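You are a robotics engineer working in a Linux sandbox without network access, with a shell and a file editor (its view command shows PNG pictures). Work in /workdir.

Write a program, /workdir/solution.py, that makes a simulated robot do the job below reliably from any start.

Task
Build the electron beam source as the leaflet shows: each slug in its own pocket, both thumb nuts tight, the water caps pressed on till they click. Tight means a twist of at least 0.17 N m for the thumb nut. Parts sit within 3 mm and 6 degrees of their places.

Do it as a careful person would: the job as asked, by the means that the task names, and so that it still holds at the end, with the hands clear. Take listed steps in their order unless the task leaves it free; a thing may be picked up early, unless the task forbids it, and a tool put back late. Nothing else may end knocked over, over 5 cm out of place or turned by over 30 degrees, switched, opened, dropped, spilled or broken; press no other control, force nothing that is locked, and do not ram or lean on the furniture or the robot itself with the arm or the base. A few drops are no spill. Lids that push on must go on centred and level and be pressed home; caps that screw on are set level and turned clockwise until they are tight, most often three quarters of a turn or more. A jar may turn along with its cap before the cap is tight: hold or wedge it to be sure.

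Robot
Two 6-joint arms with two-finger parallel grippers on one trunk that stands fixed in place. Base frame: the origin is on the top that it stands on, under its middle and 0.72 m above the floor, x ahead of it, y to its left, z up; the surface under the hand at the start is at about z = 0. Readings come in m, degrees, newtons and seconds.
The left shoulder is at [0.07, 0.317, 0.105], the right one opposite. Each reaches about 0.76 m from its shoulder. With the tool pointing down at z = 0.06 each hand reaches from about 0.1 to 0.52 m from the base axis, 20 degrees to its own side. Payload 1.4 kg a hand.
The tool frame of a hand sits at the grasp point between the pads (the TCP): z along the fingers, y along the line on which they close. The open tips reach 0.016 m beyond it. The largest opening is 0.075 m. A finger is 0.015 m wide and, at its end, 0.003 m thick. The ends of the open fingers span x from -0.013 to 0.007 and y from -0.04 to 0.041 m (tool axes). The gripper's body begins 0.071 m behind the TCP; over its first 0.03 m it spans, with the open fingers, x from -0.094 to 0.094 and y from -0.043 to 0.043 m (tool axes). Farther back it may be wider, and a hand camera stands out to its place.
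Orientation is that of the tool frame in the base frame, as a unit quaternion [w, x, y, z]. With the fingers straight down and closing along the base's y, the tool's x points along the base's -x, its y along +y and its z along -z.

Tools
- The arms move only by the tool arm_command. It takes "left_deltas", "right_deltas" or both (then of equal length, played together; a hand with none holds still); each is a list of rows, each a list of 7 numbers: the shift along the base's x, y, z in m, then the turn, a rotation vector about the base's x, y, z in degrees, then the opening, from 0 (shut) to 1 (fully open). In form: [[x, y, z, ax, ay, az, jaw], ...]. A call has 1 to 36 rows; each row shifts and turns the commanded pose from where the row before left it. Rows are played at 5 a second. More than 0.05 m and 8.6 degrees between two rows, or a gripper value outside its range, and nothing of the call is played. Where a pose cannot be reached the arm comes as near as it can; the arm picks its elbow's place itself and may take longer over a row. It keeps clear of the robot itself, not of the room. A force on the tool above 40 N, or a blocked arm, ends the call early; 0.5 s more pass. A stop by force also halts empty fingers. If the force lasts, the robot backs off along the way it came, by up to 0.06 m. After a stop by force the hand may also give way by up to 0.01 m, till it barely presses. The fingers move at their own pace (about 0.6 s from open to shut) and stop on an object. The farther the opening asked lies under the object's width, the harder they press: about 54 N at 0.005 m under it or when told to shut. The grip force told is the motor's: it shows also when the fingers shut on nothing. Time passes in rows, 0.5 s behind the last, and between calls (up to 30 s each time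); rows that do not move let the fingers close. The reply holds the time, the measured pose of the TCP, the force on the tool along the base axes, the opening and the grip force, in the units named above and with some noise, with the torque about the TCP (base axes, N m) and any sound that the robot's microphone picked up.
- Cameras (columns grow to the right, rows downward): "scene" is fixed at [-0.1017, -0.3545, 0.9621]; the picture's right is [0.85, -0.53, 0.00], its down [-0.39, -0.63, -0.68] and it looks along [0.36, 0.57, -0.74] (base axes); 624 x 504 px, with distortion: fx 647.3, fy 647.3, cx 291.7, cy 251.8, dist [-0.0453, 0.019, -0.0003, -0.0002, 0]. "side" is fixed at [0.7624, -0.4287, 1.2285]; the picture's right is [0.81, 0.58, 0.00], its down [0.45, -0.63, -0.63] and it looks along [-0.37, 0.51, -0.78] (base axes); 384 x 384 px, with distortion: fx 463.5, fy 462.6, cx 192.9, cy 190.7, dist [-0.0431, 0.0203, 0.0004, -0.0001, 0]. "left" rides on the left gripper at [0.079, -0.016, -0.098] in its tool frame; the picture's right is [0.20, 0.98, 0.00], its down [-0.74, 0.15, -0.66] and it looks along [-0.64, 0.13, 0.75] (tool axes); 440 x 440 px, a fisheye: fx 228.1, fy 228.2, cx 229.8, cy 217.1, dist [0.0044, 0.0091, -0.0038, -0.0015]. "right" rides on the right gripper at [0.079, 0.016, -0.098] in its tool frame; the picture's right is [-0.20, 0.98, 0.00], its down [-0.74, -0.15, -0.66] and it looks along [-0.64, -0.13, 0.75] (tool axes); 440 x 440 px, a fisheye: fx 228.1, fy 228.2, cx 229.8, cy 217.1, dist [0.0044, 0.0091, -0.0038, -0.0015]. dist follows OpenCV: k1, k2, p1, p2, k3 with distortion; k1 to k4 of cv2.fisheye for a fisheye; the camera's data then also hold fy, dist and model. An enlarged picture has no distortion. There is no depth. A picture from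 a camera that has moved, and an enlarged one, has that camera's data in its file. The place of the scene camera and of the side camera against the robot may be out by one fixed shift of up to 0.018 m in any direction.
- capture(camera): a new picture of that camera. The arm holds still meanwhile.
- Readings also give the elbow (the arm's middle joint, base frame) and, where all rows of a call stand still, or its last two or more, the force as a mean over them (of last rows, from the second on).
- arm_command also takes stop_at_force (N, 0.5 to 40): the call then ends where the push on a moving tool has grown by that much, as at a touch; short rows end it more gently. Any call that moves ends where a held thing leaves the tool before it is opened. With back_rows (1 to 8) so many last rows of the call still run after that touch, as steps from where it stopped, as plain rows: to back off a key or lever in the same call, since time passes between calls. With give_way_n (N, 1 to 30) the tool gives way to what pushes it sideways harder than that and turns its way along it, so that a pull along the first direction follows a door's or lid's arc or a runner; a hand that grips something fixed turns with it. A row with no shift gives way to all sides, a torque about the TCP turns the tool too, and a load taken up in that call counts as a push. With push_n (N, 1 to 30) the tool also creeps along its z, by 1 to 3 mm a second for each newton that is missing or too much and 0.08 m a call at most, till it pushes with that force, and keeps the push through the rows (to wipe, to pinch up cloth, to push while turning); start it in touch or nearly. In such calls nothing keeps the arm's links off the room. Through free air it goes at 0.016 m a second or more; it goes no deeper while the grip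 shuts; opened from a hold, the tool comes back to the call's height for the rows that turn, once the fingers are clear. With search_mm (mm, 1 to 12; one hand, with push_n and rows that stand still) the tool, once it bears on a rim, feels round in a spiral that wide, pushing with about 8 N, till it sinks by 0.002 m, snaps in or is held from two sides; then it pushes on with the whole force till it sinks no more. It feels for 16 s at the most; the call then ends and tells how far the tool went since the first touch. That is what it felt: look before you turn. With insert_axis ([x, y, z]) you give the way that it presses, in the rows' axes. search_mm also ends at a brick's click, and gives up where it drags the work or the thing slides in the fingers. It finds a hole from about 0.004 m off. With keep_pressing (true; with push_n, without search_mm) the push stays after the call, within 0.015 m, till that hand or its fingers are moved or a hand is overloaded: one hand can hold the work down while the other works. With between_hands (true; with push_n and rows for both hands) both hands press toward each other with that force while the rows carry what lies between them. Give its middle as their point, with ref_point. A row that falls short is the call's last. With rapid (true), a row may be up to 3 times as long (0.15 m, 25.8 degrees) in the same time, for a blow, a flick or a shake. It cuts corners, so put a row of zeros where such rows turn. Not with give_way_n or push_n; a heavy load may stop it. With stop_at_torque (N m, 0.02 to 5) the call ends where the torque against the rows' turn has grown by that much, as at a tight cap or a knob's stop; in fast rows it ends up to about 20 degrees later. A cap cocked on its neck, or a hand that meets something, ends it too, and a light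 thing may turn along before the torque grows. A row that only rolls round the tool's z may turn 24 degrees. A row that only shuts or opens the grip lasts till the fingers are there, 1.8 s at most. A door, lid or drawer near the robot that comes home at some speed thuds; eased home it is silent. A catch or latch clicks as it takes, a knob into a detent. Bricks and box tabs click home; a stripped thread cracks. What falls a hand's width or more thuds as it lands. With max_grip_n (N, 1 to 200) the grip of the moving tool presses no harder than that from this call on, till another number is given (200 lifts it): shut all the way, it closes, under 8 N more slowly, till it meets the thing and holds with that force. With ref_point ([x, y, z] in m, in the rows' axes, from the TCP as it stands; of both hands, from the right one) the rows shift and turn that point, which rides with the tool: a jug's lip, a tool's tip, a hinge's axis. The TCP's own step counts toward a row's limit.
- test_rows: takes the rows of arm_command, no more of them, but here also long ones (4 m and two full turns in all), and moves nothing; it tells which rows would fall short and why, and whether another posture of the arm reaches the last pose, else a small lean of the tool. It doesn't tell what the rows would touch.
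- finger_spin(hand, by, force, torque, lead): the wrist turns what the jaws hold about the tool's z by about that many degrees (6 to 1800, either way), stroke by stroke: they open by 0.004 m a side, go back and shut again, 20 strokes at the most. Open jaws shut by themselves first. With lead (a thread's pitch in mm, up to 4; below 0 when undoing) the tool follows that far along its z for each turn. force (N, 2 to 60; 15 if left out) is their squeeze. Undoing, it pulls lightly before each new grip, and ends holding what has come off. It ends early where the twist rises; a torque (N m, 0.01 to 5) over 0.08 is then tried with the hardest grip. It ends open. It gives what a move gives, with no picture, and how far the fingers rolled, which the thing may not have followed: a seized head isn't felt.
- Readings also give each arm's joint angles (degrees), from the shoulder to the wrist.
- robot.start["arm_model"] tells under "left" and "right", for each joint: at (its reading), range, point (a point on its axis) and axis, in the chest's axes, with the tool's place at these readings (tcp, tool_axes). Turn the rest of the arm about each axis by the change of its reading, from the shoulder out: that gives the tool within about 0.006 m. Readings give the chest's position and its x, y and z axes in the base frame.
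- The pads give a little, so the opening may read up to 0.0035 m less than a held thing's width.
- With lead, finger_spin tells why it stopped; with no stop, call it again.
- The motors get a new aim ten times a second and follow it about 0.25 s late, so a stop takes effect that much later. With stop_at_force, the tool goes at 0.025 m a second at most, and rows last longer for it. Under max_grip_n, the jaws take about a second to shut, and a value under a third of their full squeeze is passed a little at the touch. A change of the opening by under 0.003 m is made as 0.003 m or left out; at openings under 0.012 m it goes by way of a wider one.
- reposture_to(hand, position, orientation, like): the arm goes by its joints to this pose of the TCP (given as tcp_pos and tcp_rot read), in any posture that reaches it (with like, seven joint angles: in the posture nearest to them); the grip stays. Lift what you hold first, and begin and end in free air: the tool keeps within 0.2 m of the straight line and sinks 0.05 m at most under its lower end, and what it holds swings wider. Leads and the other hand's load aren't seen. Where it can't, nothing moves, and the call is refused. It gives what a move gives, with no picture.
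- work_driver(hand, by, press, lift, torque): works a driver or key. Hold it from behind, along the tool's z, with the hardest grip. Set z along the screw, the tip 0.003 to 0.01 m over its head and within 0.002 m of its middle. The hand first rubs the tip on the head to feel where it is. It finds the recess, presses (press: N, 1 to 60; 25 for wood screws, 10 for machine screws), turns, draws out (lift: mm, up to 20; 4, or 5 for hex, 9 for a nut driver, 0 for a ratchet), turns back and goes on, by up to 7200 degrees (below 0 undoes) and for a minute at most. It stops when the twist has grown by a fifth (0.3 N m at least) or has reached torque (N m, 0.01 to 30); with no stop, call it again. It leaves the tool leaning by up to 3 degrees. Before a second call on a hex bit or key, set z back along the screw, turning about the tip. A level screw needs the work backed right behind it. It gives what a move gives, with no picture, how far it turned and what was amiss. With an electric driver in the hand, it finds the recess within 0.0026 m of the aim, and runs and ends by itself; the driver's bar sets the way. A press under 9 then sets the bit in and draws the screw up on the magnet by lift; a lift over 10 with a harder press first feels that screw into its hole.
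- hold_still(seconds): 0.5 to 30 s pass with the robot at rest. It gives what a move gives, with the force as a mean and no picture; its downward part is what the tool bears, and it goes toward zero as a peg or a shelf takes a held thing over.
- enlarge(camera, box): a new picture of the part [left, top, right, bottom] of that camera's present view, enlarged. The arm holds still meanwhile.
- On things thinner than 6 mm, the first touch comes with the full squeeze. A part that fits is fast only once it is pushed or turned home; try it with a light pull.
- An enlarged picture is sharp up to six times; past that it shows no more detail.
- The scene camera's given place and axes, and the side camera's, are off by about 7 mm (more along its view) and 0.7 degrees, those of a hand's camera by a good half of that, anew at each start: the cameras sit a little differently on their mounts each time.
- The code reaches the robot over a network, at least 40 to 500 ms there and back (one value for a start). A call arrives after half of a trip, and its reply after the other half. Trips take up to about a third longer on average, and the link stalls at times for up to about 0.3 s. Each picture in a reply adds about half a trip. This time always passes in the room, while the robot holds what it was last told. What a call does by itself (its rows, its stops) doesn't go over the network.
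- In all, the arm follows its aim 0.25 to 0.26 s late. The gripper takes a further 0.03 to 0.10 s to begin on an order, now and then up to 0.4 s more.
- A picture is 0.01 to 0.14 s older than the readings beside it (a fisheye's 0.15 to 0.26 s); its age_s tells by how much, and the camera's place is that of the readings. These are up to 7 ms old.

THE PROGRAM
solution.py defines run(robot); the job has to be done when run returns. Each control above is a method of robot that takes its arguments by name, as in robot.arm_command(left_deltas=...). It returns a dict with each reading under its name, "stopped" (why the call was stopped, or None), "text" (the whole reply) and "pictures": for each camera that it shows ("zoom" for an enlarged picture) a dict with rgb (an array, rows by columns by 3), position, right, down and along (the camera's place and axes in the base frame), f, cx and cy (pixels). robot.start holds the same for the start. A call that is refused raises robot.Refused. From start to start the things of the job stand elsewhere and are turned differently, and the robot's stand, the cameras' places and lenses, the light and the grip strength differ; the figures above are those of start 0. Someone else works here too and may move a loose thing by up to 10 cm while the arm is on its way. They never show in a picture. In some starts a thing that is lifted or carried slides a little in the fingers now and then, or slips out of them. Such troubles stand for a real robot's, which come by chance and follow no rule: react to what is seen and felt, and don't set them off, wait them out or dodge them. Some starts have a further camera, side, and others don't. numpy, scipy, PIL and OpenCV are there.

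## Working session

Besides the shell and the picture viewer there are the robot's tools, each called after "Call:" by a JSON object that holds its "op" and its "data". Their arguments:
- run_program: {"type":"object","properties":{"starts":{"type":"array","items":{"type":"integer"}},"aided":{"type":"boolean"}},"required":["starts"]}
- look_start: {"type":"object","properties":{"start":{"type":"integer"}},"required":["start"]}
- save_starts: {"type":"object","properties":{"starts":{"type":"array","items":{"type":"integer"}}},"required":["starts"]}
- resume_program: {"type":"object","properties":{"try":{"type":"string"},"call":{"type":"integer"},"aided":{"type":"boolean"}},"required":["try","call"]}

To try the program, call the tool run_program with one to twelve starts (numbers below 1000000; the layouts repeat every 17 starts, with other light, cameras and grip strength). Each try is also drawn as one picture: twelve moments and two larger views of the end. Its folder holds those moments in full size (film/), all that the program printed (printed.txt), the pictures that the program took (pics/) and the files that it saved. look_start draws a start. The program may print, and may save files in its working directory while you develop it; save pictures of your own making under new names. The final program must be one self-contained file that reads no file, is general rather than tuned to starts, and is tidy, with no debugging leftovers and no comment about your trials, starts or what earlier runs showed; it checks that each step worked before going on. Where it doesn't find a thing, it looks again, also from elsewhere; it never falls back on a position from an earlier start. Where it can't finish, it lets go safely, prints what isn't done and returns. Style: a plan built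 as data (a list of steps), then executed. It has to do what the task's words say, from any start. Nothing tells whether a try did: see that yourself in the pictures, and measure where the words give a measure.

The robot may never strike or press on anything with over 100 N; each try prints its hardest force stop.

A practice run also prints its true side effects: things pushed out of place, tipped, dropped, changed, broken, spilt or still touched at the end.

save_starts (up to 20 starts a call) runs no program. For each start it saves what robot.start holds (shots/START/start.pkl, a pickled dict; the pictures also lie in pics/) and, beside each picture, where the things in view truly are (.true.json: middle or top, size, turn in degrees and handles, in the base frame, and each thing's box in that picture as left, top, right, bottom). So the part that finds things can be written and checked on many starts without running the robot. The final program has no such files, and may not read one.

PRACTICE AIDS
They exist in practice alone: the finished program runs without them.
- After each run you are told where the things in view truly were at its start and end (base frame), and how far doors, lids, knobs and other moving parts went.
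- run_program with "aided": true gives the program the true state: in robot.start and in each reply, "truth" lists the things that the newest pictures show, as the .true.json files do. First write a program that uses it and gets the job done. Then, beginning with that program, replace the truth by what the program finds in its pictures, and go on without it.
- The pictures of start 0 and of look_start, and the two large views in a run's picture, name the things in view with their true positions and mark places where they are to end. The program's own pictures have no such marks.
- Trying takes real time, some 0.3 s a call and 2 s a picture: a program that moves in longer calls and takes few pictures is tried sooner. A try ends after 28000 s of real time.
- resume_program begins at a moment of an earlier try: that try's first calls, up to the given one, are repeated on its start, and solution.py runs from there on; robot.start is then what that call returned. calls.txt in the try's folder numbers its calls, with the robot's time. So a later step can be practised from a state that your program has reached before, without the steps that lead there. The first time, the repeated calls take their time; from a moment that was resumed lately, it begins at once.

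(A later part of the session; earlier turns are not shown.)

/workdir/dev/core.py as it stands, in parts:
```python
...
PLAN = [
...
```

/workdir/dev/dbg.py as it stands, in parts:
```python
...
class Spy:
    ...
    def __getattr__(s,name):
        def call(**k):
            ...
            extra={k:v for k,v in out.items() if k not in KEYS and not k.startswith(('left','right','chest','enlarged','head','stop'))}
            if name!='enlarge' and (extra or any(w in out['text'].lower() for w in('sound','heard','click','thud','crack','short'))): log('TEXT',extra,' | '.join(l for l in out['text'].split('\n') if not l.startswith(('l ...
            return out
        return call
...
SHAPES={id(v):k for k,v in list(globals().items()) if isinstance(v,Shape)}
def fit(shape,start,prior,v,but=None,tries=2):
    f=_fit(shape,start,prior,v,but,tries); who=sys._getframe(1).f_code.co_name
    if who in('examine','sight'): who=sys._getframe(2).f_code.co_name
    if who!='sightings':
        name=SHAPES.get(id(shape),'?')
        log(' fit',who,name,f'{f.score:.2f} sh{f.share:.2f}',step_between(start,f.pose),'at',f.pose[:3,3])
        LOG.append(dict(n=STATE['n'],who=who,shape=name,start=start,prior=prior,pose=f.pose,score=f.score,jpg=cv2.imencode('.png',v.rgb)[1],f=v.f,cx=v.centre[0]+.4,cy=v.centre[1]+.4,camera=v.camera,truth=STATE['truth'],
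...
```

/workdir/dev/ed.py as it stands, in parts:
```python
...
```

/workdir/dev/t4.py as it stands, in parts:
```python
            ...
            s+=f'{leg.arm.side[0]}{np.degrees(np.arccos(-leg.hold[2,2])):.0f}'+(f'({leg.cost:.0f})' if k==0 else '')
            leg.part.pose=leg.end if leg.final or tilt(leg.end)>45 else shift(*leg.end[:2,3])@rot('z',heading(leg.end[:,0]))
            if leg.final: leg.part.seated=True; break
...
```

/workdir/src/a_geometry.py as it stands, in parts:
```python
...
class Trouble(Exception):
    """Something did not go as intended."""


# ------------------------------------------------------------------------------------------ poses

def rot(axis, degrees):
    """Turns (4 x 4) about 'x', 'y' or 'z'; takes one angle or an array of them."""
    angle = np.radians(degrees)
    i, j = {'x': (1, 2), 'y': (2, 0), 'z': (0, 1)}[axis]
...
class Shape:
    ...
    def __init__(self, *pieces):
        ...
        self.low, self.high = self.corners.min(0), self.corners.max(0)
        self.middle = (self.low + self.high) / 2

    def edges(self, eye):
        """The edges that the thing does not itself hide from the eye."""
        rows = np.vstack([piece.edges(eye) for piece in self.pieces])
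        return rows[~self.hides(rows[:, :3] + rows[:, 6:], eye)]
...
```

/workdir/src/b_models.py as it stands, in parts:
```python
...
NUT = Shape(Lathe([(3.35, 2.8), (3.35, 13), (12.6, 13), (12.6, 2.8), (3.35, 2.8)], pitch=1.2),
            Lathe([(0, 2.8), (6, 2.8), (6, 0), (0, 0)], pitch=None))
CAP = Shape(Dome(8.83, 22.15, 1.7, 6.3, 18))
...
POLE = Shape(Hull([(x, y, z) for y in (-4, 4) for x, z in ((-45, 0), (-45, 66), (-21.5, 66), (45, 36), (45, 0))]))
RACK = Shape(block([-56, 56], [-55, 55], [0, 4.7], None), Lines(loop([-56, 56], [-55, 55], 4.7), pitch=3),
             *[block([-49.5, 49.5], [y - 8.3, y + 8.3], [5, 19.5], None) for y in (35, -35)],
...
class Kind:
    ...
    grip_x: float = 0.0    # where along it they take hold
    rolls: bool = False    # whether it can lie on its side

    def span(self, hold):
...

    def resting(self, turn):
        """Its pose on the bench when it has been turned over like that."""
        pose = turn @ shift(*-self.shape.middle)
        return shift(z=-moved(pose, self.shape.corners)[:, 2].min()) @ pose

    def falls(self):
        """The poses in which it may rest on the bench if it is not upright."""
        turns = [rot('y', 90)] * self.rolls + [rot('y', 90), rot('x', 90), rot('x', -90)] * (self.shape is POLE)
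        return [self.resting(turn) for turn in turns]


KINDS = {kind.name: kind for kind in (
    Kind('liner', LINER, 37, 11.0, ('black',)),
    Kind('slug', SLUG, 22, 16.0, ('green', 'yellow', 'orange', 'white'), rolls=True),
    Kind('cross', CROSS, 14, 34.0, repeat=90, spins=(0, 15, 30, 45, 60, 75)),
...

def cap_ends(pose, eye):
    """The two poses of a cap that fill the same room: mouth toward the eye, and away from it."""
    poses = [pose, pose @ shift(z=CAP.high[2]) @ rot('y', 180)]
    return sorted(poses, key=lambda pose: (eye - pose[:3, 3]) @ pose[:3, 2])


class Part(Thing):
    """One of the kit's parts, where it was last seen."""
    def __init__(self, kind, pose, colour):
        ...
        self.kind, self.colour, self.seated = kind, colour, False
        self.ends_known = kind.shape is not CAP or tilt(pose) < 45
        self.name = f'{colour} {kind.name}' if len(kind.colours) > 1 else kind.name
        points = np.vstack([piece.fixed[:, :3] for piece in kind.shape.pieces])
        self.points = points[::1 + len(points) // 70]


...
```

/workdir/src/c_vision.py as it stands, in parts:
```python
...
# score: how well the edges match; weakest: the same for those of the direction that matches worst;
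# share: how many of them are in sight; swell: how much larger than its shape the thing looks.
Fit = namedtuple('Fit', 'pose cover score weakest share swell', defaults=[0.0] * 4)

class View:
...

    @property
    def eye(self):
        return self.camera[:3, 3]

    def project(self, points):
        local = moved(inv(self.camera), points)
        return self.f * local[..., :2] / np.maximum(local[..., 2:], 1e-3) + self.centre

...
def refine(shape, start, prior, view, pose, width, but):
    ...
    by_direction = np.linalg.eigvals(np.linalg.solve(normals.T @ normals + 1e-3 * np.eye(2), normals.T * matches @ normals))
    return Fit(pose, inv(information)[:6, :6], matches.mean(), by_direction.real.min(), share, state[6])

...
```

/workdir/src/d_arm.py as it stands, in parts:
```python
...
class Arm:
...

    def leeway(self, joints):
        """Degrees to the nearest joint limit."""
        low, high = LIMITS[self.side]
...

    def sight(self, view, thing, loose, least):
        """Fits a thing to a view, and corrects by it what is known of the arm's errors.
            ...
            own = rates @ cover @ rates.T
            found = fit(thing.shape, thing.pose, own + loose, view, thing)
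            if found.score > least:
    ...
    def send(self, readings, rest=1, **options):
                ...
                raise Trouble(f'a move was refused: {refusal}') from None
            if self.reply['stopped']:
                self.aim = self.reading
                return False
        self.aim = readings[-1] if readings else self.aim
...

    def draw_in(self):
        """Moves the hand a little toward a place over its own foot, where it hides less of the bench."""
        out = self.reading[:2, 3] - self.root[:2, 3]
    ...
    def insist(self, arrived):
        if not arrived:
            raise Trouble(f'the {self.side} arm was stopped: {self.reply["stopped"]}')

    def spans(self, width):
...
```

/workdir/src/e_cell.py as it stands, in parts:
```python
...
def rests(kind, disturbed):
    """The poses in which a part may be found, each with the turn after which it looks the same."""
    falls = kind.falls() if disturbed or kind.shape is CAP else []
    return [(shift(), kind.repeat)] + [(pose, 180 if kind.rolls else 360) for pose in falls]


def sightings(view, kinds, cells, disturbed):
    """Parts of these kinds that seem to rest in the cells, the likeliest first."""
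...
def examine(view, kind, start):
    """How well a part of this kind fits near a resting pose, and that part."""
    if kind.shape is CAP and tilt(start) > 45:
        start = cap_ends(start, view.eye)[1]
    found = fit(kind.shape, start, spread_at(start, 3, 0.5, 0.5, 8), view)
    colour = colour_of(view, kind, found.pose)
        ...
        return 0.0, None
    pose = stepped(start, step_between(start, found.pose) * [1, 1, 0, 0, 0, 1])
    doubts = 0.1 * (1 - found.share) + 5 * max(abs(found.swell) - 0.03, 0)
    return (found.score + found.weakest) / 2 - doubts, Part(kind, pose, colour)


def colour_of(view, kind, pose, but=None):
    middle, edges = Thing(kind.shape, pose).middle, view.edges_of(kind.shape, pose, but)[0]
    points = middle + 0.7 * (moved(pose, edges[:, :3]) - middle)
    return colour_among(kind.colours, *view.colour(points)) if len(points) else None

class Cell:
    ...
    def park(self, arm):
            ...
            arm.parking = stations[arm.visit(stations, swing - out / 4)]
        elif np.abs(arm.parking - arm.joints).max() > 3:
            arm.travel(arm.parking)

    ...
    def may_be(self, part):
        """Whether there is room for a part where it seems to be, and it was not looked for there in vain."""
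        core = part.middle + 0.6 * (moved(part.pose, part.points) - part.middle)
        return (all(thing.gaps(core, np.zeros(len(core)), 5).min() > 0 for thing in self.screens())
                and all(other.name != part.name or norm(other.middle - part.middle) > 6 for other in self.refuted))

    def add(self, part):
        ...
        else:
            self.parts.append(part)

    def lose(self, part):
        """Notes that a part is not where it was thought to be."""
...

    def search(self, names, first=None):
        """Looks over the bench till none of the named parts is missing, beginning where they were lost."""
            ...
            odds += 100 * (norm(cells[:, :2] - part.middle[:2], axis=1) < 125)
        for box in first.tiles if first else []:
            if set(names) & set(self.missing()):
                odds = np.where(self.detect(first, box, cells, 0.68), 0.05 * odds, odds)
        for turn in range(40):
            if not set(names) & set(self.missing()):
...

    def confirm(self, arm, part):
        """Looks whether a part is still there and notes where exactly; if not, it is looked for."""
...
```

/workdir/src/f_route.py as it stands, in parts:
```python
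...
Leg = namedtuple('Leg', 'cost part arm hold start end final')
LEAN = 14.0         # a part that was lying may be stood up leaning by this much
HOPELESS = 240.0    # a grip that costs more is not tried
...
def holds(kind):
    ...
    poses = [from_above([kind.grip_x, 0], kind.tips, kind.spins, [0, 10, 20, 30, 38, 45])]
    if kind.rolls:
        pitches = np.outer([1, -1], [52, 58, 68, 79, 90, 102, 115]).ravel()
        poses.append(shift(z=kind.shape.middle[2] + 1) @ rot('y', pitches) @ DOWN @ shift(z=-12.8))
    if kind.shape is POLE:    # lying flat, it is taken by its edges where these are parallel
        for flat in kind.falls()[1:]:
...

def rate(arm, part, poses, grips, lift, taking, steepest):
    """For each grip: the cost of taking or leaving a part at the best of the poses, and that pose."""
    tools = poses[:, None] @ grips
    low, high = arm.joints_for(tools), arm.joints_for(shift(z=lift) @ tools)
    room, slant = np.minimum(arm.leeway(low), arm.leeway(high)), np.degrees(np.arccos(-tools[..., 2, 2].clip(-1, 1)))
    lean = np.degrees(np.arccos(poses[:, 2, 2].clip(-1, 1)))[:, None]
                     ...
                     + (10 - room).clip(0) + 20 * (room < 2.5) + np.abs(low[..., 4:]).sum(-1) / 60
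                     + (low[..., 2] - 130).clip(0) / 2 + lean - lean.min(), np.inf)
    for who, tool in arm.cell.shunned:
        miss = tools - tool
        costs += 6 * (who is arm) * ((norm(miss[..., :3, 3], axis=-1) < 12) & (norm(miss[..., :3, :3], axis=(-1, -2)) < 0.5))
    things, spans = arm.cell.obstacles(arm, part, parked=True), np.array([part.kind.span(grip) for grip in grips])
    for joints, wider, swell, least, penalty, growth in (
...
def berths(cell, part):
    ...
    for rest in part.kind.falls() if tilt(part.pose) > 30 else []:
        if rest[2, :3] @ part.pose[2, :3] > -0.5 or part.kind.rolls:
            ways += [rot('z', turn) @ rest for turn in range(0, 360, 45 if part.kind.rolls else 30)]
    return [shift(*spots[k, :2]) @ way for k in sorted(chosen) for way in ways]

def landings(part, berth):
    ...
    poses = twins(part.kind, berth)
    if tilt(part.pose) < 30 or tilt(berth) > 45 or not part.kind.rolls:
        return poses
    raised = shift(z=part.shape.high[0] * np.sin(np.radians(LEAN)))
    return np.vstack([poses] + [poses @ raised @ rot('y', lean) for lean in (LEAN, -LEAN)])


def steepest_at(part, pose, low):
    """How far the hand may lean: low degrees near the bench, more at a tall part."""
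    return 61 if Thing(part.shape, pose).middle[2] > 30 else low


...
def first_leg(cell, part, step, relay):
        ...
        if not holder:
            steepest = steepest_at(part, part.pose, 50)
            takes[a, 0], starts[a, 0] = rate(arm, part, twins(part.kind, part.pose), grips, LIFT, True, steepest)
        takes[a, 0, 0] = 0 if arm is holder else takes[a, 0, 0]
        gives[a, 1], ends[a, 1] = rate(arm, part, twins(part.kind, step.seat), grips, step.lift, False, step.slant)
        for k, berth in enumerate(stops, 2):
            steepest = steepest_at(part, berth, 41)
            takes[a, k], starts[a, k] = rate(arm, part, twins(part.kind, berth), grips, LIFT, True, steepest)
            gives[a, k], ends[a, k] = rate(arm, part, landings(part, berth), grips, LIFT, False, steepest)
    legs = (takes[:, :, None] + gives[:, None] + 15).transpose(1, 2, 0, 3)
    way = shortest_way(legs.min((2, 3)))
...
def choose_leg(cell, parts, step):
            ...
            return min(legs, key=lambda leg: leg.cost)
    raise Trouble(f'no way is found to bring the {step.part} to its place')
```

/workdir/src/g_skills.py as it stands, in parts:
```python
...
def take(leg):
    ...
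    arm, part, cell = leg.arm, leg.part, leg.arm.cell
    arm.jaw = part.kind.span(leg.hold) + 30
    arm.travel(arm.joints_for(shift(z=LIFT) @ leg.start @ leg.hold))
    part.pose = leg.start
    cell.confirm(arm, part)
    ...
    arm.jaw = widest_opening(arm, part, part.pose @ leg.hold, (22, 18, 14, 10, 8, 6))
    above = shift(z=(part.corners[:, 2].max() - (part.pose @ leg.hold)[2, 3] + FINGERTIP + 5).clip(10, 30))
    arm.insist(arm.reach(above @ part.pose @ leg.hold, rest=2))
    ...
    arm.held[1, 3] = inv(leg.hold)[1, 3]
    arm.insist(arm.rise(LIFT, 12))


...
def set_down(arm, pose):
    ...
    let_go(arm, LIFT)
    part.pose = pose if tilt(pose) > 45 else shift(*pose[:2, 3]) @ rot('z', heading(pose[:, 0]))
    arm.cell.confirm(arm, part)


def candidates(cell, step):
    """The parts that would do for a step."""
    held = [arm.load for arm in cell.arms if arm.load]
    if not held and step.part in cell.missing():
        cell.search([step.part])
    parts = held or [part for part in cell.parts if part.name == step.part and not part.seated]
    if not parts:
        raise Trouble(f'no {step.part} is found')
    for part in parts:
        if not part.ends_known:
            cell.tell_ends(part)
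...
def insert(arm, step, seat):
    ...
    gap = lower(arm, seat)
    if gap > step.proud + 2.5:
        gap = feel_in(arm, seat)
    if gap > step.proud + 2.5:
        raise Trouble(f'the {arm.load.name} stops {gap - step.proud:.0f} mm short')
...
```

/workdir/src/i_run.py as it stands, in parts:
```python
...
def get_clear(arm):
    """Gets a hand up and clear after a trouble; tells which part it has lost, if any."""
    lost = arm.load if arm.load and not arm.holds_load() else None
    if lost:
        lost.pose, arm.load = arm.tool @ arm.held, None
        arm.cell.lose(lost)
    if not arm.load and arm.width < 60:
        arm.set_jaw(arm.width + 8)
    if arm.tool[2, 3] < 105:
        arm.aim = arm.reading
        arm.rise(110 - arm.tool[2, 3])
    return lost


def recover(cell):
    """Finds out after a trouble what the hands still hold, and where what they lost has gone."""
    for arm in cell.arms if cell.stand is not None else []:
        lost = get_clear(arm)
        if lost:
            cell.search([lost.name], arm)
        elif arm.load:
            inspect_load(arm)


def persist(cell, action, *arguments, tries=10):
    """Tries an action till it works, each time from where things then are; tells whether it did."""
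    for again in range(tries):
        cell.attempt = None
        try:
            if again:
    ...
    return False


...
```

```bash
cd /workdir/dev; python - <<'E'
from ed import edit
edit('a_geometry.py',
('''    """Something did not go as intended."""
''','''    """Something did not go as intended."""
    weight = 1    # how many tries it uses up


class Impasse(Trouble):
    """A trouble that another try is unlikely to get round."""
    weight = 5
'''),
("""        self.middle = (self.low + self.high) / 2

    def edges(self, eye):
        \"\"\"The edges that the thing""","""        self.middle = (self.low + self.high) / 2
        self.points = np.vstack([piece.fixed[:, :3] for piece in pieces])

    def edges(self, eye):
        \"\"\"The edges that the thing"""))
edit('b_models.py',
("RACK = Shape(block([-56, 56], [-55, 55], [0, 4.7], None)","RACK = Shape(block([-56, 56], [-55, 55], [-10, 4.7], None)"),
("    rolls: bool = False    # whether it can lie on its side\n","    lies: float = 90.0     # the tilt at which it lies on its side\n"),
("""    def resting(self, turn):
        \"\"\"Its pose on the bench when it has been turned over like that.\"\"\"
        pose = turn @ shift(*-self.shape.middle)
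        return shift(z=-moved(pose, self.shape.corners)[:, 2].min()) @ pose

    def falls(self):
        \"\"\"The poses in which it may rest on the bench if it is not upright.\"\"\"
        turns = [rot('y', 90)] * self.rolls + [rot('y', 90), rot('x', 90), rot('x', -90)] * (self.shape is POLE)
        return [self.resting(turn) for turn in turns]
""","""    def grounded(self, poses):
        \"\"\"The poses, raised or lowered till it just touches the bench.\"\"\"
        return shift(z=-moved(poses, self.shape.points)[..., 2].min(-1)) @ poses

    def resting(self, turn):
        \"\"\"Its pose on the bench when it has been turned over like that.\"\"\"
        return self.grounded(turn @ shift(*-self.shape.middle))

    def falls(self):
        \"\"\"The poses in which it may rest on the bench if it is not upright.\"\"\"
        if self.shape is POLE:
            return [self.resting(turn) for turn in (rot('y', 90), rot('x', 90), rot('x', -90))]
        return [] if self.repeat else [self.resting(rot('y', lean)) for lean in (self.lies, 180)]

    def settled(self, pose):
        \"\"\"The pose in which it comes to rest on the bench when it is let go in this one.\"\"\"
        if self.repeat:
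            return pose
        lean = min((0, self.lies, 180), key=lambda lean: abs(lean - tilt(pose)))
        return shift(*Thing(self.shape, pose).middle[:2]) @ rot('z', heading(pose[:, 2])) @ self.resting(rot('y', lean))

    def both_ways(self, pose):
        \"\"\"The pose, and the one that fills the same room end for end.\"\"\"
        return pose, pose @ shift(z=self.shape.high[2]) @ rot('y', 180)
"""),
("    Kind('liner', LINER, 37, 11.0, ('black',)),","    Kind('liner', LINER, 37, 11.0, ('black',), lies=75.3),"),
(", rolls=True)",")"),
("""def cap_ends(pose, eye):
    \"\"\"The two poses of a cap that fill the same room: mouth toward the eye, and away from it.\"\"\"
    poses = [pose, pose @ shift(z=CAP.high[2]) @ rot('y', 180)]
    return sorted(poses, key=lambda pose: (eye - pose[:3, 3]) @ pose[:3, 2])


""",""),
("""        self.ends_known = kind.shape is not CAP or tilt(pose) < 45
""","""        self.ends_known = bool(kind.repeat) or kind.shape is LINER or tilt(pose) < 45
"""),
("""        points = np.vstack([piece.fixed[:, :3] for piece in kind.shape.pieces])
        self.points = points[::1 + len(points) // 70]
""","""        self.points = kind.shape.points[::1 + len(kind.shape.points) // 70]
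"""),
("""            Lathe([(0, 2.8), (6, 2.8), (6, 0), (0, 0)], pitch=None))""","""            Lathe([(6, 2.8), (6, 0), (3.35, 0)], pitch=1.2))"""))
edit('c_vision.py',
("""# share: how many of them are in sight; swell: how much larger than its shape the thing looks.
Fit = namedtuple('Fit', 'pose cover score weakest share swell', defaults=[0.0] * 4)""",
"""# share: how many of them are in sight; swell: how much larger than its shape the thing looks;
# evidence: how many more of its edge points show than are missing.
Fit = namedtuple('Fit', 'pose cover score weakest share swell evidence', defaults=[0.0] * 5)"""),
("    return Fit(pose, inv(information)[:6, :6], matches.mean(), by_direction.real.min(), share, state[6])",
 "    return Fit(pose, inv(information)[:6, :6], matches.mean(), by_direction.real.min(), share, state[6], (2 * matches - 1).sum())"))
edit('d_arm.py',
("    def sight(self, view, thing, loose, least):","    def sight(self, view, thing, loose, least, tries=2):"),
("found = fit(thing.shape, thing.pose, own + loose, view, thing)","found = fit(thing.shape, thing.pose, own + loose, view, thing, tries)"),
("""    def leeway(self, joints):
""","""    def headroom(self, tools):
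        \"\"\"How far the tool is raised from these poses: less than usual where the joints would run out.\"\"\"
        return np.where(self.leeway(self.joints_for(shift(z=LIFT) @ tools)) > 1.5, LIFT, LIFT / 2)

    def leeway(self, joints):
"""))
edit('e_cell.py',
("""    falls = kind.falls() if disturbed or kind.shape is CAP else []
    return [(shift(), kind.repeat)] + [(pose, 180 if kind.rolls else 360) for pose in falls]
""","""    falls = kind.falls() if disturbed or kind.shape is CAP else []
    if kind.repeat:
        return [(shift(), kind.repeat)] + [(pose, 360) for pose in falls]
    return [(shift(), 0), *zip(falls, (360, 0) if kind.shape is LINER else (180,))]
"""),
("""    if kind.shape is CAP and tilt(start) > 45:
        start = cap_ends(start, view.eye)[1]
""","""    if kind.shape in (CAP, NUT):    # the end with less to be seen on it is taken to face the camera
        start = max(kind.both_ways(start), key=lambda pose: (view.eye - pose[:3, 3]) @ pose[:3, 2])
"""),
("""    pose = stepped(start, step_between(start, found.pose) * [1, 1, 0, 0, 0, 1])
    doubts = 0.1 * (1 - found.share) + 5 * max(abs(found.swell) - 0.03, 0)
    return (found.score + found.weakest) / 2 - doubts, Part(kind, pose, colour)
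""","""    doubts = 0.1 * (1 - found.share) + 5 * max(abs(found.swell) - 0.03, 0)
    return (found.score + found.weakest) / 2 - doubts, Part(kind, slid(start, found.pose), colour)


def slid(rest, pose):
    \"\"\"A resting pose, shifted and turned along the bench toward another pose.\"\"\"
    return stepped(rest, step_between(rest, pose) * [1, 1, 0, 0, 0, 1])
"""),
("""        core = part.middle + 0.6 * (moved(part.pose, part.points) - part.middle)
        return (all(thing.gaps(core, np.zeros(len(core)), 5).min() > 0 for thing in self.screens())
""","""        skin = moved(part.pose, part.points)
        points, slack = np.vstack([skin, part.middle + 0.6 * (skin - part.middle)]), np.repeat([-4.0, 0.0], len(skin))
        return (all(thing.gaps(points, slack, 5).min() > 0 for thing in self.screens())
"""),
("""        else:
            self.parts.append(part)
""","""        else:
            part.ends_known &= bool(part.kind.repeat) or part.shape is LINER or not self.surveyed
            self.parts.append(part)
"""),
("    def search(self, names, first=None):","    def search(self, names):"),
("""        for box in first.tiles if first else []:
            if set(names) & set(self.missing()):
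                odds = np.where(self.detect(first, box, cells, 0.68), 0.05 * odds, odds)
""","""        for arm, box in [(arm, box) for arm in self.arms for box in arm.tiles if not arm.parked]:
            if set(names) & set(self.missing()):
                odds = np.where(self.detect(arm, box, cells, 0.68), 0.05 * odds, odds)
"""),
("        elif np.abs(arm.parking - arm.joints).max() > 3:\n","        elif not arm.parked:\n"))
s=open('/workdir/src/e_cell.py').read(); k=s.index("    def confirm(self, arm, part):")
s=s[:k]+'''    def shows(self, arm, part):
        """Whether a hand camera sees a part about where it was; if so, notes where exactly."""
        view = arm.look_at(part.corners, 14)
        found = arm.sight(view, part, spread_at(part.pose, 4, 0.25, 0.3, 6), 0.6, tries=6)
        there = found.weakest > 0.45 and found.share > 0.3 and colour_of(view, part.kind, found.pose, part) == part.colour
        part.pose = found.pose if there else part.pose
        return there

    def confirm(self, arm, part):
        """Makes sure that a part is still there; if it does not show, it is looked at from elsewhere."""
        if self.shows(arm, part):
            return
        arm.rise_clear()
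        if self.shows(self.go_close(part), part):
            raise Trouble(f'the {part.name} does not show well from over it')
        self.lose(part)
        raise Trouble(f'the {part.name} is not where it was')

    def tell_ends(self, part):
        """Finds which way round a part is, by a close look at one of its ends."""
        arm = self.go_close(part, lambda eyes: -1000 * (np.abs(unit(eyes - part.middle) @ part.pose[:3, 2]) < 0.5))
        view = arm.look_at(part.corners, 14)
        fits = [(fit(part.shape, pose, spread_at(pose, 4, 1.5, 0.5, 6), view, part, 4), pose) for pose in part.kind.both_ways(part.pose)]
        found, rest = max(fits, key=lambda pair: pair[0].evidence)
        part.pose = slid(rest, found.pose) if found.weakest > 0.45 else part.pose
        self.confirm(arm, part)
        part.ends_known = found.weakest > 0.45
        if not part.ends_known:
            raise Trouble(f'the ends of the {part.name} cannot be told apart')
'''
open('/workdir/src/e_cell.py','w').write(s)
edit('d_arm.py',
("""    def draw_in(self):
""","""    def rise_clear(self):
        \"\"\"Takes the hand straight up till it is over all that stands on the bench.\"\"\"
        if self.tool[2, 3] < 105:
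            self.aim = self.reading
            self.rise(110 - self.tool[2, 3])

    def draw_in(self):
"""),
("""    @property
    def torque(self):
""","""    @property
    def parked(self):
        return self.parking is not None and np.abs(self.parking - self.joints).max() < 3

    @property
    def torque(self):
"""))
edit('f_route.py',
("""    if kind.rolls:
        pitches = np.outer([1, -1], [52, 58, 68, 79, 90, 102, 115]).ravel()
        poses.append(shift(z=kind.shape.middle[2] + 1) @ rot('y', pitches) @ DOWN @ shift(z=-12.8))
""","""    if not kind.repeat:    # a round part may lie on its side or stand on its head
        pitches = np.outer([1, -1], [52, 58, 68, 79, 90, 102, 115, 127]).ravel()
        poses.append(shift(z=kind.shape.middle[2] + 1) @ rot('y', pitches) @ DOWN @ shift(z=-12.8))
        poses.append(inv(kind.falls()[1]) @ from_above([0, 0], max(kind.shape.high[2] - 16, 1.5), (0,), [38, 45]))
"""),
("""def rate(arm, part, poses, grips, lift, taking, steepest):
    \"\"\"For each grip: the cost of taking or leaving a part at the best of the poses, and that pose.\"\"\"
    tools = poses[:, None] @ grips
    low, high = arm.joints_for(tools), arm.joints_for(shift(z=lift) @ tools)
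""","""def rate(arm, part, poses, grips, lift=None, steepest=None):
    \"\"\"For each grip: the cost of taking a part at the best of the poses, and that pose.

    With a lift, it is the cost of leaving the part there, coming from so high.
    \"\"\"
    tools, taking = poses[:, None] @ grips, lift is None
    steepest = steepest or (61 if Thing(part.shape, poses[0]).middle[2] > 30 else 50)
    lifts = arm.headroom(tools) if taking else lift
    low, high = arm.joints_for(tools), arm.joints_for(shift(z=lifts) @ tools)
"""),
("+ (low[..., 2] - 130).clip(0) / 2 + lean - lean.min(), np.inf)","+ (low[..., 2] - 130).clip(0) / 2 + lean - lean.min() + 15 * taking * (lifts < LIFT), np.inf)"),
("""        miss = tools - tool
        costs += 6 * (who is arm) * ((norm(miss[..., :3, 3], axis=-1) < 12) & (norm(miss[..., :3, :3], axis=(-1, -2)) < 0.5))
""","""        near, askew = norm((tools - tool)[..., :3, 3], axis=-1) < 15, norm((tools - tool)[..., :3, :3], axis=(-1, -2))
        costs += (who is arm) * near * (6 * (askew < 0.5) + 12 * (askew < 0.15))
"""),
("""        if rest[2, :3] @ part.pose[2, :3] > -0.5 or part.kind.rolls:
            ways += [rot('z', turn) @ rest for turn in range(0, 360, 45 if part.kind.rolls else 30)]
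""","""        if rest[2, :3] @ part.pose[2, :3] > -0.5 if part.kind.repeat else tilt(rest) < 135:
            ways += [rot('z', turn) @ rest for turn in range(0, 360, 30 if part.kind.repeat else 45)]
"""),
("""    if tilt(part.pose) < 30 or tilt(berth) > 45 or not part.kind.rolls:
        return poses
    raised = shift(z=part.shape.high[0] * np.sin(np.radians(LEAN)))
    return np.vstack([poses] + [poses @ raised @ rot('y', lean) for lean in (LEAN, -LEAN)])


def steepest_at(part, pose, low):
    \"\"\"How far the hand may lean: low degrees near the bench, more at a tall part.\"\"\"
    return 61 if Thing(part.shape, pose).middle[2] > 30 else low
""","""    if part.kind.repeat or tilt(part.pose) < tilt(berth) + 30:
        return poses
    return np.vstack([poses] + [part.kind.grounded(poses @ rot('y', lean)) for lean in (LEAN, -LEAN)])
"""),
("""            steepest = steepest_at(part, part.pose, 50)
            takes[a, 0], starts[a, 0] = rate(arm, part, twins(part.kind, part.pose), grips, LIFT, True, steepest)
""","""            takes[a, 0], starts[a, 0] = rate(arm, part, twins(part.kind, part.pose), grips)
"""),
("grips, step.lift, False, step.slant)","grips, step.lift, step.slant)"),
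("""            steepest = steepest_at(part, berth, 41)
            takes[a, k], starts[a, k] = rate(arm, part, twins(part.kind, berth), grips, LIFT, True, steepest)
            gives[a, k], ends[a, k] = rate(arm, part, landings(part, berth), grips, LIFT, False, steepest)
""","""            takes[a, k], starts[a, k] = rate(arm, part, twins(part.kind, berth), grips)
            gives[a, k], ends[a, k] = rate(arm, part, landings(part, berth), grips, LIFT)
"""),
("    raise Trouble(f'no way is found","    raise Impasse(f'no way is found"),
("LEAN = 14.0         # a part that was lying may be stood up leaning by this much","LEAN = 14.0         # a part that is being turned over may be let go leaning by this much"))
edit('g_skills.py',
("""    arm.jaw = part.kind.span(leg.hold) + 30
    arm.travel(arm.joints_for(shift(z=LIFT) @ leg.start @ leg.hold))
""","""    arm.jaw, lift = part.kind.span(leg.hold) + 30, float(arm.headroom(leg.start @ leg.hold))
    arm.travel(arm.joints_for(shift(z=lift) @ leg.start @ leg.hold))
"""),
("+ FINGERTIP + 5).clip(10, 30))","+ FINGERTIP + 5).clip(10, min(lift, 30)))"),
("    arm.insist(arm.rise(LIFT, 12))\n","    arm.insist(arm.rise(lift, 12))\n"),
("    part.pose = pose if tilt(pose) > 45 else shift(*pose[:2, 3]) @ rot('z', heading(pose[:, 0]))\n","    part.pose = part.kind.settled(pose)\n"),
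("""def candidates(cell, step):
    \"\"\"The parts that would do for a step.\"\"\"
    held = [arm.load for arm in cell.arms if arm.load]
    if not held and step.part in cell.missing():
        cell.search([step.part])
    parts = held or [part for part in cell.parts if part.name == step.part and not part.seated]
    if not parts:
        raise Trouble(f'no {step.part} is found')
    for part in parts:
""","""def near_seat(part, step, within):
    return part.name == step.part and norm(part.middle[:2] - step.seat[:2, 3]) < within


def look_in_seat(cell, step):
    \"\"\"Takes up a part again that was lost over its seat, if it has come to rest there.\"\"\"
    for lost in [part for part in cell.refuted[-1:] if near_seat(part, step, 25)]:
        part = Part(lost.kind, step.seat, lost.colour)
        if locate(cell.go_close(part), part, step.seat):
            cell.parts.append(part)


def candidates(cell, step):
    \"\"\"The parts that would do for a step; one that is in a hand or amiss in the seat comes first.\"\"\"
    held = [arm.load for arm in cell.arms if arm.load]
    if not held and step.part in cell.missing():
        look_in_seat(cell, step)
        cell.search([step.part])
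    loose = [part for part in cell.parts if part.name == step.part and not part.seated]
    parts = held or [part for part in loose if near_seat(part, step, 12)] or loose
    if not parts:
        raise Impasse(f'no {step.part} is found')
    for part in parts:
"""),
("""    if gap > step.proud + 2.5:
        raise Trouble(f'the {arm.load.name} stops {gap - step.proud:.0f} mm short')
""","""    if not -6 < gap < step.proud + 2.5:
        raise Trouble(f'the {arm.load.name} stops at {gap:+.0f} mm from its seat')
"""))
edit('i_run.py',
("""    \"\"\"Gets a hand up and clear after a trouble; tells which part it has lost, if any.\"\"\"
    lost = arm.load if arm.load and not arm.holds_load() else None
    if lost:
        lost.pose, arm.load = arm.tool @ arm.held, None
        arm.cell.lose(lost)
""","""    \"\"\"Gets a hand up and clear after a trouble, and notes if it has lost its load.\"\"\"
    if arm.load and not arm.holds_load():
        arm.load.pose = arm.tool @ arm.held
        arm.cell.lose(arm.load)
        arm.load = None
"""),
("""    if arm.tool[2, 3] < 105:
        arm.aim = arm.reading
        arm.rise(110 - arm.tool[2, 3])
    return lost
""","""    arm.rise_clear()
"""),
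("""    \"\"\"Finds out after a trouble what the hands still hold, and where what they lost has gone.\"\"\"
    for arm in cell.arms if cell.stand is not None else []:
        lost = get_clear(arm)
        if lost:
            cell.search([lost.name], arm)
        elif arm.load:
""","""    \"\"\"Finds out after a trouble what the hands still hold, and how.\"\"\"
    for arm in cell.arms if cell.stand is not None else []:
        get_clear(arm)
        if arm.load:
"""),
("def persist(cell, action, *arguments, tries=10):","def persist(cell, action, *arguments, tries=14):"),
("""    for again in range(tries):
        cell.attempt = None
        try:
            if again:
""","""    used = 0
    while used < tries:
        cell.attempt = None
        try:
            if used:
"""),
("""            cell.shunned += [cell.attempt] if cell.attempt else []
""","""            cell.shunned += [cell.attempt] if cell.attempt else []
            used += getattr(trouble, 'weight', 1)
"""),
("grip, LIFT, False, 50) for berth","grip, LIFT) for berth"))
E
sed -i 's/def fit(shape,start,prior,v,but=None,tries=2):/def fit(shape,start,prior,v,but=None,tries=2):/; s/f"{f.score:.2f} sh{f.share:.2f}"/X/' dbg.py; python - <<'E'
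s=open('/workdir/dev/dbg.py').read()
s=s.replace("f'{f.score:.2f} sh{f.share:.2f}'","f'{f.score:.2f} w{f.weakest:.2f} sh{f.share:.2f} e{f.evidence:.0f}'").replace("if who in('examine','sight'): who=sys._getframe(2).f_code.co_name","if who in('examine','sight'): who=sys._getframe(2).f_code.co_name\n    if who=='shows': who='confirm'")
s=s.replace("""' | '.join(l for l in out['text'].split('\\n') if not l.startswith(('left','right','chest','time','stopped')))[:300])""","""' | '.join(l for l in out['text'].split('\\n') if not l.startswith(('left_','right_','left joints','right joints','chest','time','stopped')))[:300])""")
open('/workdir/dev/dbg.py','w').write(s)
s=open('/workdir/dev/t4.py').read()
s=s.replace("leg.end if leg.final or tilt(leg.end)>45 else shift(*leg.end[:2,3])@rot('z',heading(leg.end[:,0]))","leg.end if leg.final else leg.part.kind.settled(leg.end)")
open('/workdir/dev/t4.py','w').write(s)
E
python mk.py; cat > t24.py <<'E'
from t20 import *
def route(c,part,step):
    s=''; t=time.time()
    for k in range(6):
        try: leg=choose_leg(c,[part],step)
        except Trouble: return s+'FAIL'
        sl=lambda p:np.degrees(np.arccos(-(p@leg.hold)[2,2]))
        s+=f' {leg.arm.side[0]}{np.degrees(np.arccos(-leg.hold[2,2])):.0f}(c{leg.cost:.0f} s{sl(leg.start):.0f}>{sl(leg.end):.0f} t{tilt(leg.end):.0f})'
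        if leg.final: return s+f' {time.time()-t:.0f}s'
        part.pose=part.kind.settled(leg.end)
    return s+' LOOP'
def step_of(name): return next(s for s in PLAN if s.part==name)
if __name__=='__main__':
  for run,name in (('027_start14','insulator'),('027_start20','yellow slug'),('027_start21','red cap'),('027_start28','yellow slug')):
    cell=offline(run,last(run)); part=[p for p in cell.parts if p.name==name and not p.seated][0]
    print(run,name,route(cell,part,step_of(name)))
  for name in ('liner','green slug','insulator','nut','red cap','pole piece'):
    for r in range(3):
      cell=offline('027_start16',min(int(re.search(r'state_(\d+)',f)[1]) for f in glob.glob('/workdir/runs/027_start16/state_*'))); part=[p for p in cell.parts if p.name==name][0]
      F=part.kind.falls()
      if r<len(F): part.pose=shift(-30,-290)@rot('z',50)@F[r]; cell.parts=[p for p in cell.parts if p is part or norm(p.middle-part.middle)>90]; print(name,round(tilt(part.pose)),route(cell,part,step_of(name)),flush=True)
E
python t24.py
```

```text
027_start14 insulator  r45(c77 s45>45 t0) l0(c19 s0>0 t0) 3s
027_start20 yellow slug  l45(c59 s45>45 t0) r0(c16 s0>0 t0) 3s
027_start21 red cap  r127(c78 s37>37 t90) r58(c30 s32>58 t0) 10s
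027_start28 yellow slug  l38(c155 s38>38 t0) r0(c17 s0>0 t0) 2s
liner 75  r79(c53 s4>4 t75) l30(c35 s45>30 t0) 6s
liner 180 FAIL
green slug 90  r90(c76 s0>0 t90) l52(c60 s38>38 t14) l0(c18 s0>0 t0) 12s
green slug 180  r142(c119 s38>38 t104) l52(c61 s38>38 t14) l0(c18 s0>0 t0) 13s
insulator 90  r90(c81 s0>0 t90) l52(c66 s38>38 t14) l0(c15 s0>0 t0) 14s
insulator 180  r142(c132 s38>38 t104) l52(c66 s38>38 t14) l0(c15 s0>0 t0) 16s
nut 90  r90(c81 s0>0 t90) l52(c66 s38>38 t14) l0(c15 s0>0 t0) 12s
nut 180  r142(c126 s38>38 t104) l52(c66 s38>38 t14) l0(c15 s0>0 t0) 14s
red cap 90  r90(c48 s0>0 t90) r58(c31 s32>58 t0) 6s
red cap 180  r142(c98 s38>38 t104) r58(c31 s32>58 t0) 7s
pole piece 90  l90(c78 s50>50 t90) r30(c46 s60>30 t0) 10s
pole piece 90  r90(c90 s30>60 t90) l38(c52 s52>38 t0) l10(c20 s10>10 t0) 17s
pole piece 90  r90(c96 s40>50 t90) l45(c53 s45>45 t0) l10(c20 s10>10 t0) 17s
```

```bash
cd /workdir/dev; python - <<'E'
from ed import edit
edit('f_route.py',("""    return np.vstack([poses] + [part.kind.grounded(poses @ rot('y', lean)) for lean in (LEAN, -LEAN)])
""","""    lean = LEAN + 90 - part.kind.lies
    return np.vstack([poses] + [part.kind.grounded(poses @ rot('y', way * lean)) for way in (1, -1)])
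"""))
E
cat > ../solution.py <<'E'
def run(robot):
    def show(o): print(o['right_tcp_pos'],o['stopped'],[l for l in o['text'].split('\n') if 'short' in l],[k for k in o if 'reach' in k])
    show(robot.start)
    for dz in (0,0.01,0.01,-0.03,0.01,0.01): show(robot.arm_command(right_deltas=[[0,0,dz,0,0,0,0.79],[0,0,0,0,0,0,0.79]]))
E
```

```text
(no output)
```

Call:
{"op": "resume_program", "data": {"try": "027_start13", "call": 180}}

```text
start 13: the program ran to its end; ended at 259 s after 6 calls; force stops 0; side effects: none; picture: runs/028_start13/film.png
truly, at the start (base frame, m): crucible liner middle [0.132, -0.22, 0.009], turned -68.0 degrees; copper slug middle [0.141, 0.222, 0.012], turned 171.0 degrees; crucible liner middle [0.306, 0.291, 0.009], turned -124.0 degrees; alumina slug middle [0.124, 0.07, 0.012], turned -77.0 degrees; crucible liner middle [0.258, 0.083, 0.009], turned -154.0 degrees; nitride slug middle [0.094, 0.146, 0.012], turned 88.0 degrees; crucible liner middle [0.46, 0.207, 0.009], turned 161.0 degrees; chromia slug middle [0.237, 0.217, 0.012], turned 20.0 degrees; divider cross middle [0.405, 0.075, 0.026], turned -119.0 degrees; pole piece middle [0.405, -0.255, 0.038], turned -90.0 degrees; pole piece middle [0.405, -0.325, 0.038], turned 90.0 degrees; ceramic insulator middle [0.506, -0.373, 0.009], turned -39.0 degrees; ceramic insulator middle [0.333, -0.244, 0.009], turned -175.0 degrees; emitter block middle [0.29, -0.403, 0.007], turned 163.0 degrees; thumb nut middle [0.228, -0.217, 0.007], turned 100.0 degrees; thumb nut middle [0.441, -0.19, 0.007], turned -134.0 degrees
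truly, at the end (base frame, m): crucible liner middle [0.132, -0.22, 0.009], turned -68.0 degrees; copper slug middle [0.141, 0.222, 0.012], turned 171.0 degrees; crucible liner middle [0.335, -0.05, 0.052], turned 71.0 degrees; alumina slug middle [0.124, 0.07, 0.012], turned -77.0 degrees; crucible liner middle [0.334, -0.1, 0.052], turned 176.0 degrees; nitride slug middle [0.094, 0.146, 0.012], turned 88.0 degrees; crucible liner middle [0.286, -0.099, 0.052], turned 116.0 degrees; chromia slug middle [0.237, 0.217, 0.012], turned 20.0 degrees; divider cross middle [0.405, 0.075, 0.026], turned -119.0 degrees; pole piece middle [0.405, -0.255, 0.038], turned -90.0 degrees; pole piece middle [0.405, -0.325, 0.038], turned 90.0 degrees; ceramic insulator middle [0.506, -0.373, 0.009], turned -39.0 degrees; ceramic insulator middle [0.333, -0.244, 0.009], turned -175.0 degrees; emitter block middle [0.29, -0.403, 0.007], turned 163.0 degrees; thumb nut middle [0.228, -0.217, 0.007], turned 100.0 degrees; thumb nut middle [0.441, -0.19, 0.007], turned -134.0 degrees
[0.134, -0.2272, 0.0766] None ["right hand out of reach, approached as far as the arm can: row 2 (row 2: the arm would meet the robot's body; short by 0.006 m and 0.0 degrees)"] ['right hand out of reach, approached as far as the arm can']
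[0.1339, -0.2272, 0.0766] None [] []
[0.1343, -0.2266, 0.0859] None [] []
[0.1342, -0.2266, 0.0964] None [] []
[0.1345, -0.2266, 0.0777] None ["right hand out of reach, approached as far as the arm can: row 1 (row 1: the arm would meet the robot's body; short by 0.008 m and 0.0 degrees)"] ['right hand out of reach, approached as far as the arm can']
[0.1351, -0.2264, 0.0852] None [] []
[0.1352, -0.2266, 0.0948] None [] []
```

```bash
cd /workdir/dev; grep -c "TEXT {} $" ../runs/02[27]_start*/log.txt | tr '\n' ' '; python - <<'E'
from ed import edit
edit('d_arm.py',
("""            if self.reply['stopped']:
                self.aim = self.reading
""","""            if self.hitch:
                self.aim = self.reading
"""),
("""            raise Trouble(f'the {self.side} arm was stopped: {self.reply["stopped"]}')
""","""            raise Trouble(f'the {self.side} arm did not get there: {self.hitch}')
"""),
("""    @property
    def parked(self):
""","""    @property
    def hitch(self):
        \"\"\"Why the last move ended early, if it did.\"\"\"
        return self.reply.get('stopped') or next((why for key, why in self.reply.items() if 'out of reach' in key), None)

    @property
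    def parked(self):
"""))
E
cat > x10.py <<'E'
import glob,re
_take=take; DROPS={}
def take(leg):
    _take(leg); arm=leg.arm; name=leg.part.kind.name
    if DROPS.get(name):
        want=DROPS[name].pop(0); things=arm.cell.obstacles(arm); P=arm.tool@arm.held; mid=Thing(leg.part.shape,P).middle; best=None
        for a in sorted(np.arange(-want,want+1,5),key=lambda a:-abs(a)):
            for up in (0,25,50):
                T=shift(z=up)@arm.tool@shift(z=11)@rot('y',a)@shift(z=-11); j=arm.joints_for(T)
                if best is None and arm.leeway(j)>2 and arm.clearance(j[None],things)[0]>12: best=j,a,up
        arm.travel(best[0]); arm.set_jaw(arm.width+25); robot=arm.robot; robot.hold_still(seconds=2); arm.view(arm.tiles[0])
        print('DROPPED',leg.part.name,best[1:],(arm.tool@arm.held)[:3,3],[(np.round(np.array(c)*1000),y,t) for c,y,t in tr(TN.get(name,name)) if t>5]); raise Trouble('test drop')
TN={'pole piece':'pole'}
def first_state(run): return f'/workdir/runs/{run}/state_'+str(min(int(re.search(r'state_(\d+)',f)[1]) for f in glob.glob(f'/workdir/runs/{run}/state_*')))+'.pkl'
def run(robot):
    DROPS.update({'liner':[0,60,90],'slug':[60,60,30],'insulator':[60,30],'nut':[70,90],'cap':[0,30],'pole piece':[0,10],'cross':[10],'emitter':[10]})
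    proceed(begin(robot),0)
E
python mk.py dbg.py x10.py
```

```text
../runs/022_start1/log.txt:0 ../runs/022_start10/log.txt:0 ../runs/022_start11/log.txt:0 ../runs/022_start12/log.txt:0 ../runs/022_start2/log.txt:0 ../runs/022_start3/log.txt:0 ../runs/022_start4/log.txt:0 ../runs/022_start5/log.txt:5 ../runs/022_start6/log.txt:0 ../runs/022_start7/log.txt:0 ../runs/022_start8/log.txt:0 ../runs/022_start9/log.txt:0 ../runs/027_start13/log.txt:5 ../runs/027_start14/log.txt:0 ../runs/027_start15/log.txt:0 ../runs/027_start16/log.txt:0 ../runs/027_start17/log.txt:0 ../runs/027_start20/log.txt:0 ../runs/027_start21/log.txt:1 ../runs/027_start23/log.txt:0 ../runs/027_start28/log.txt:0 
```

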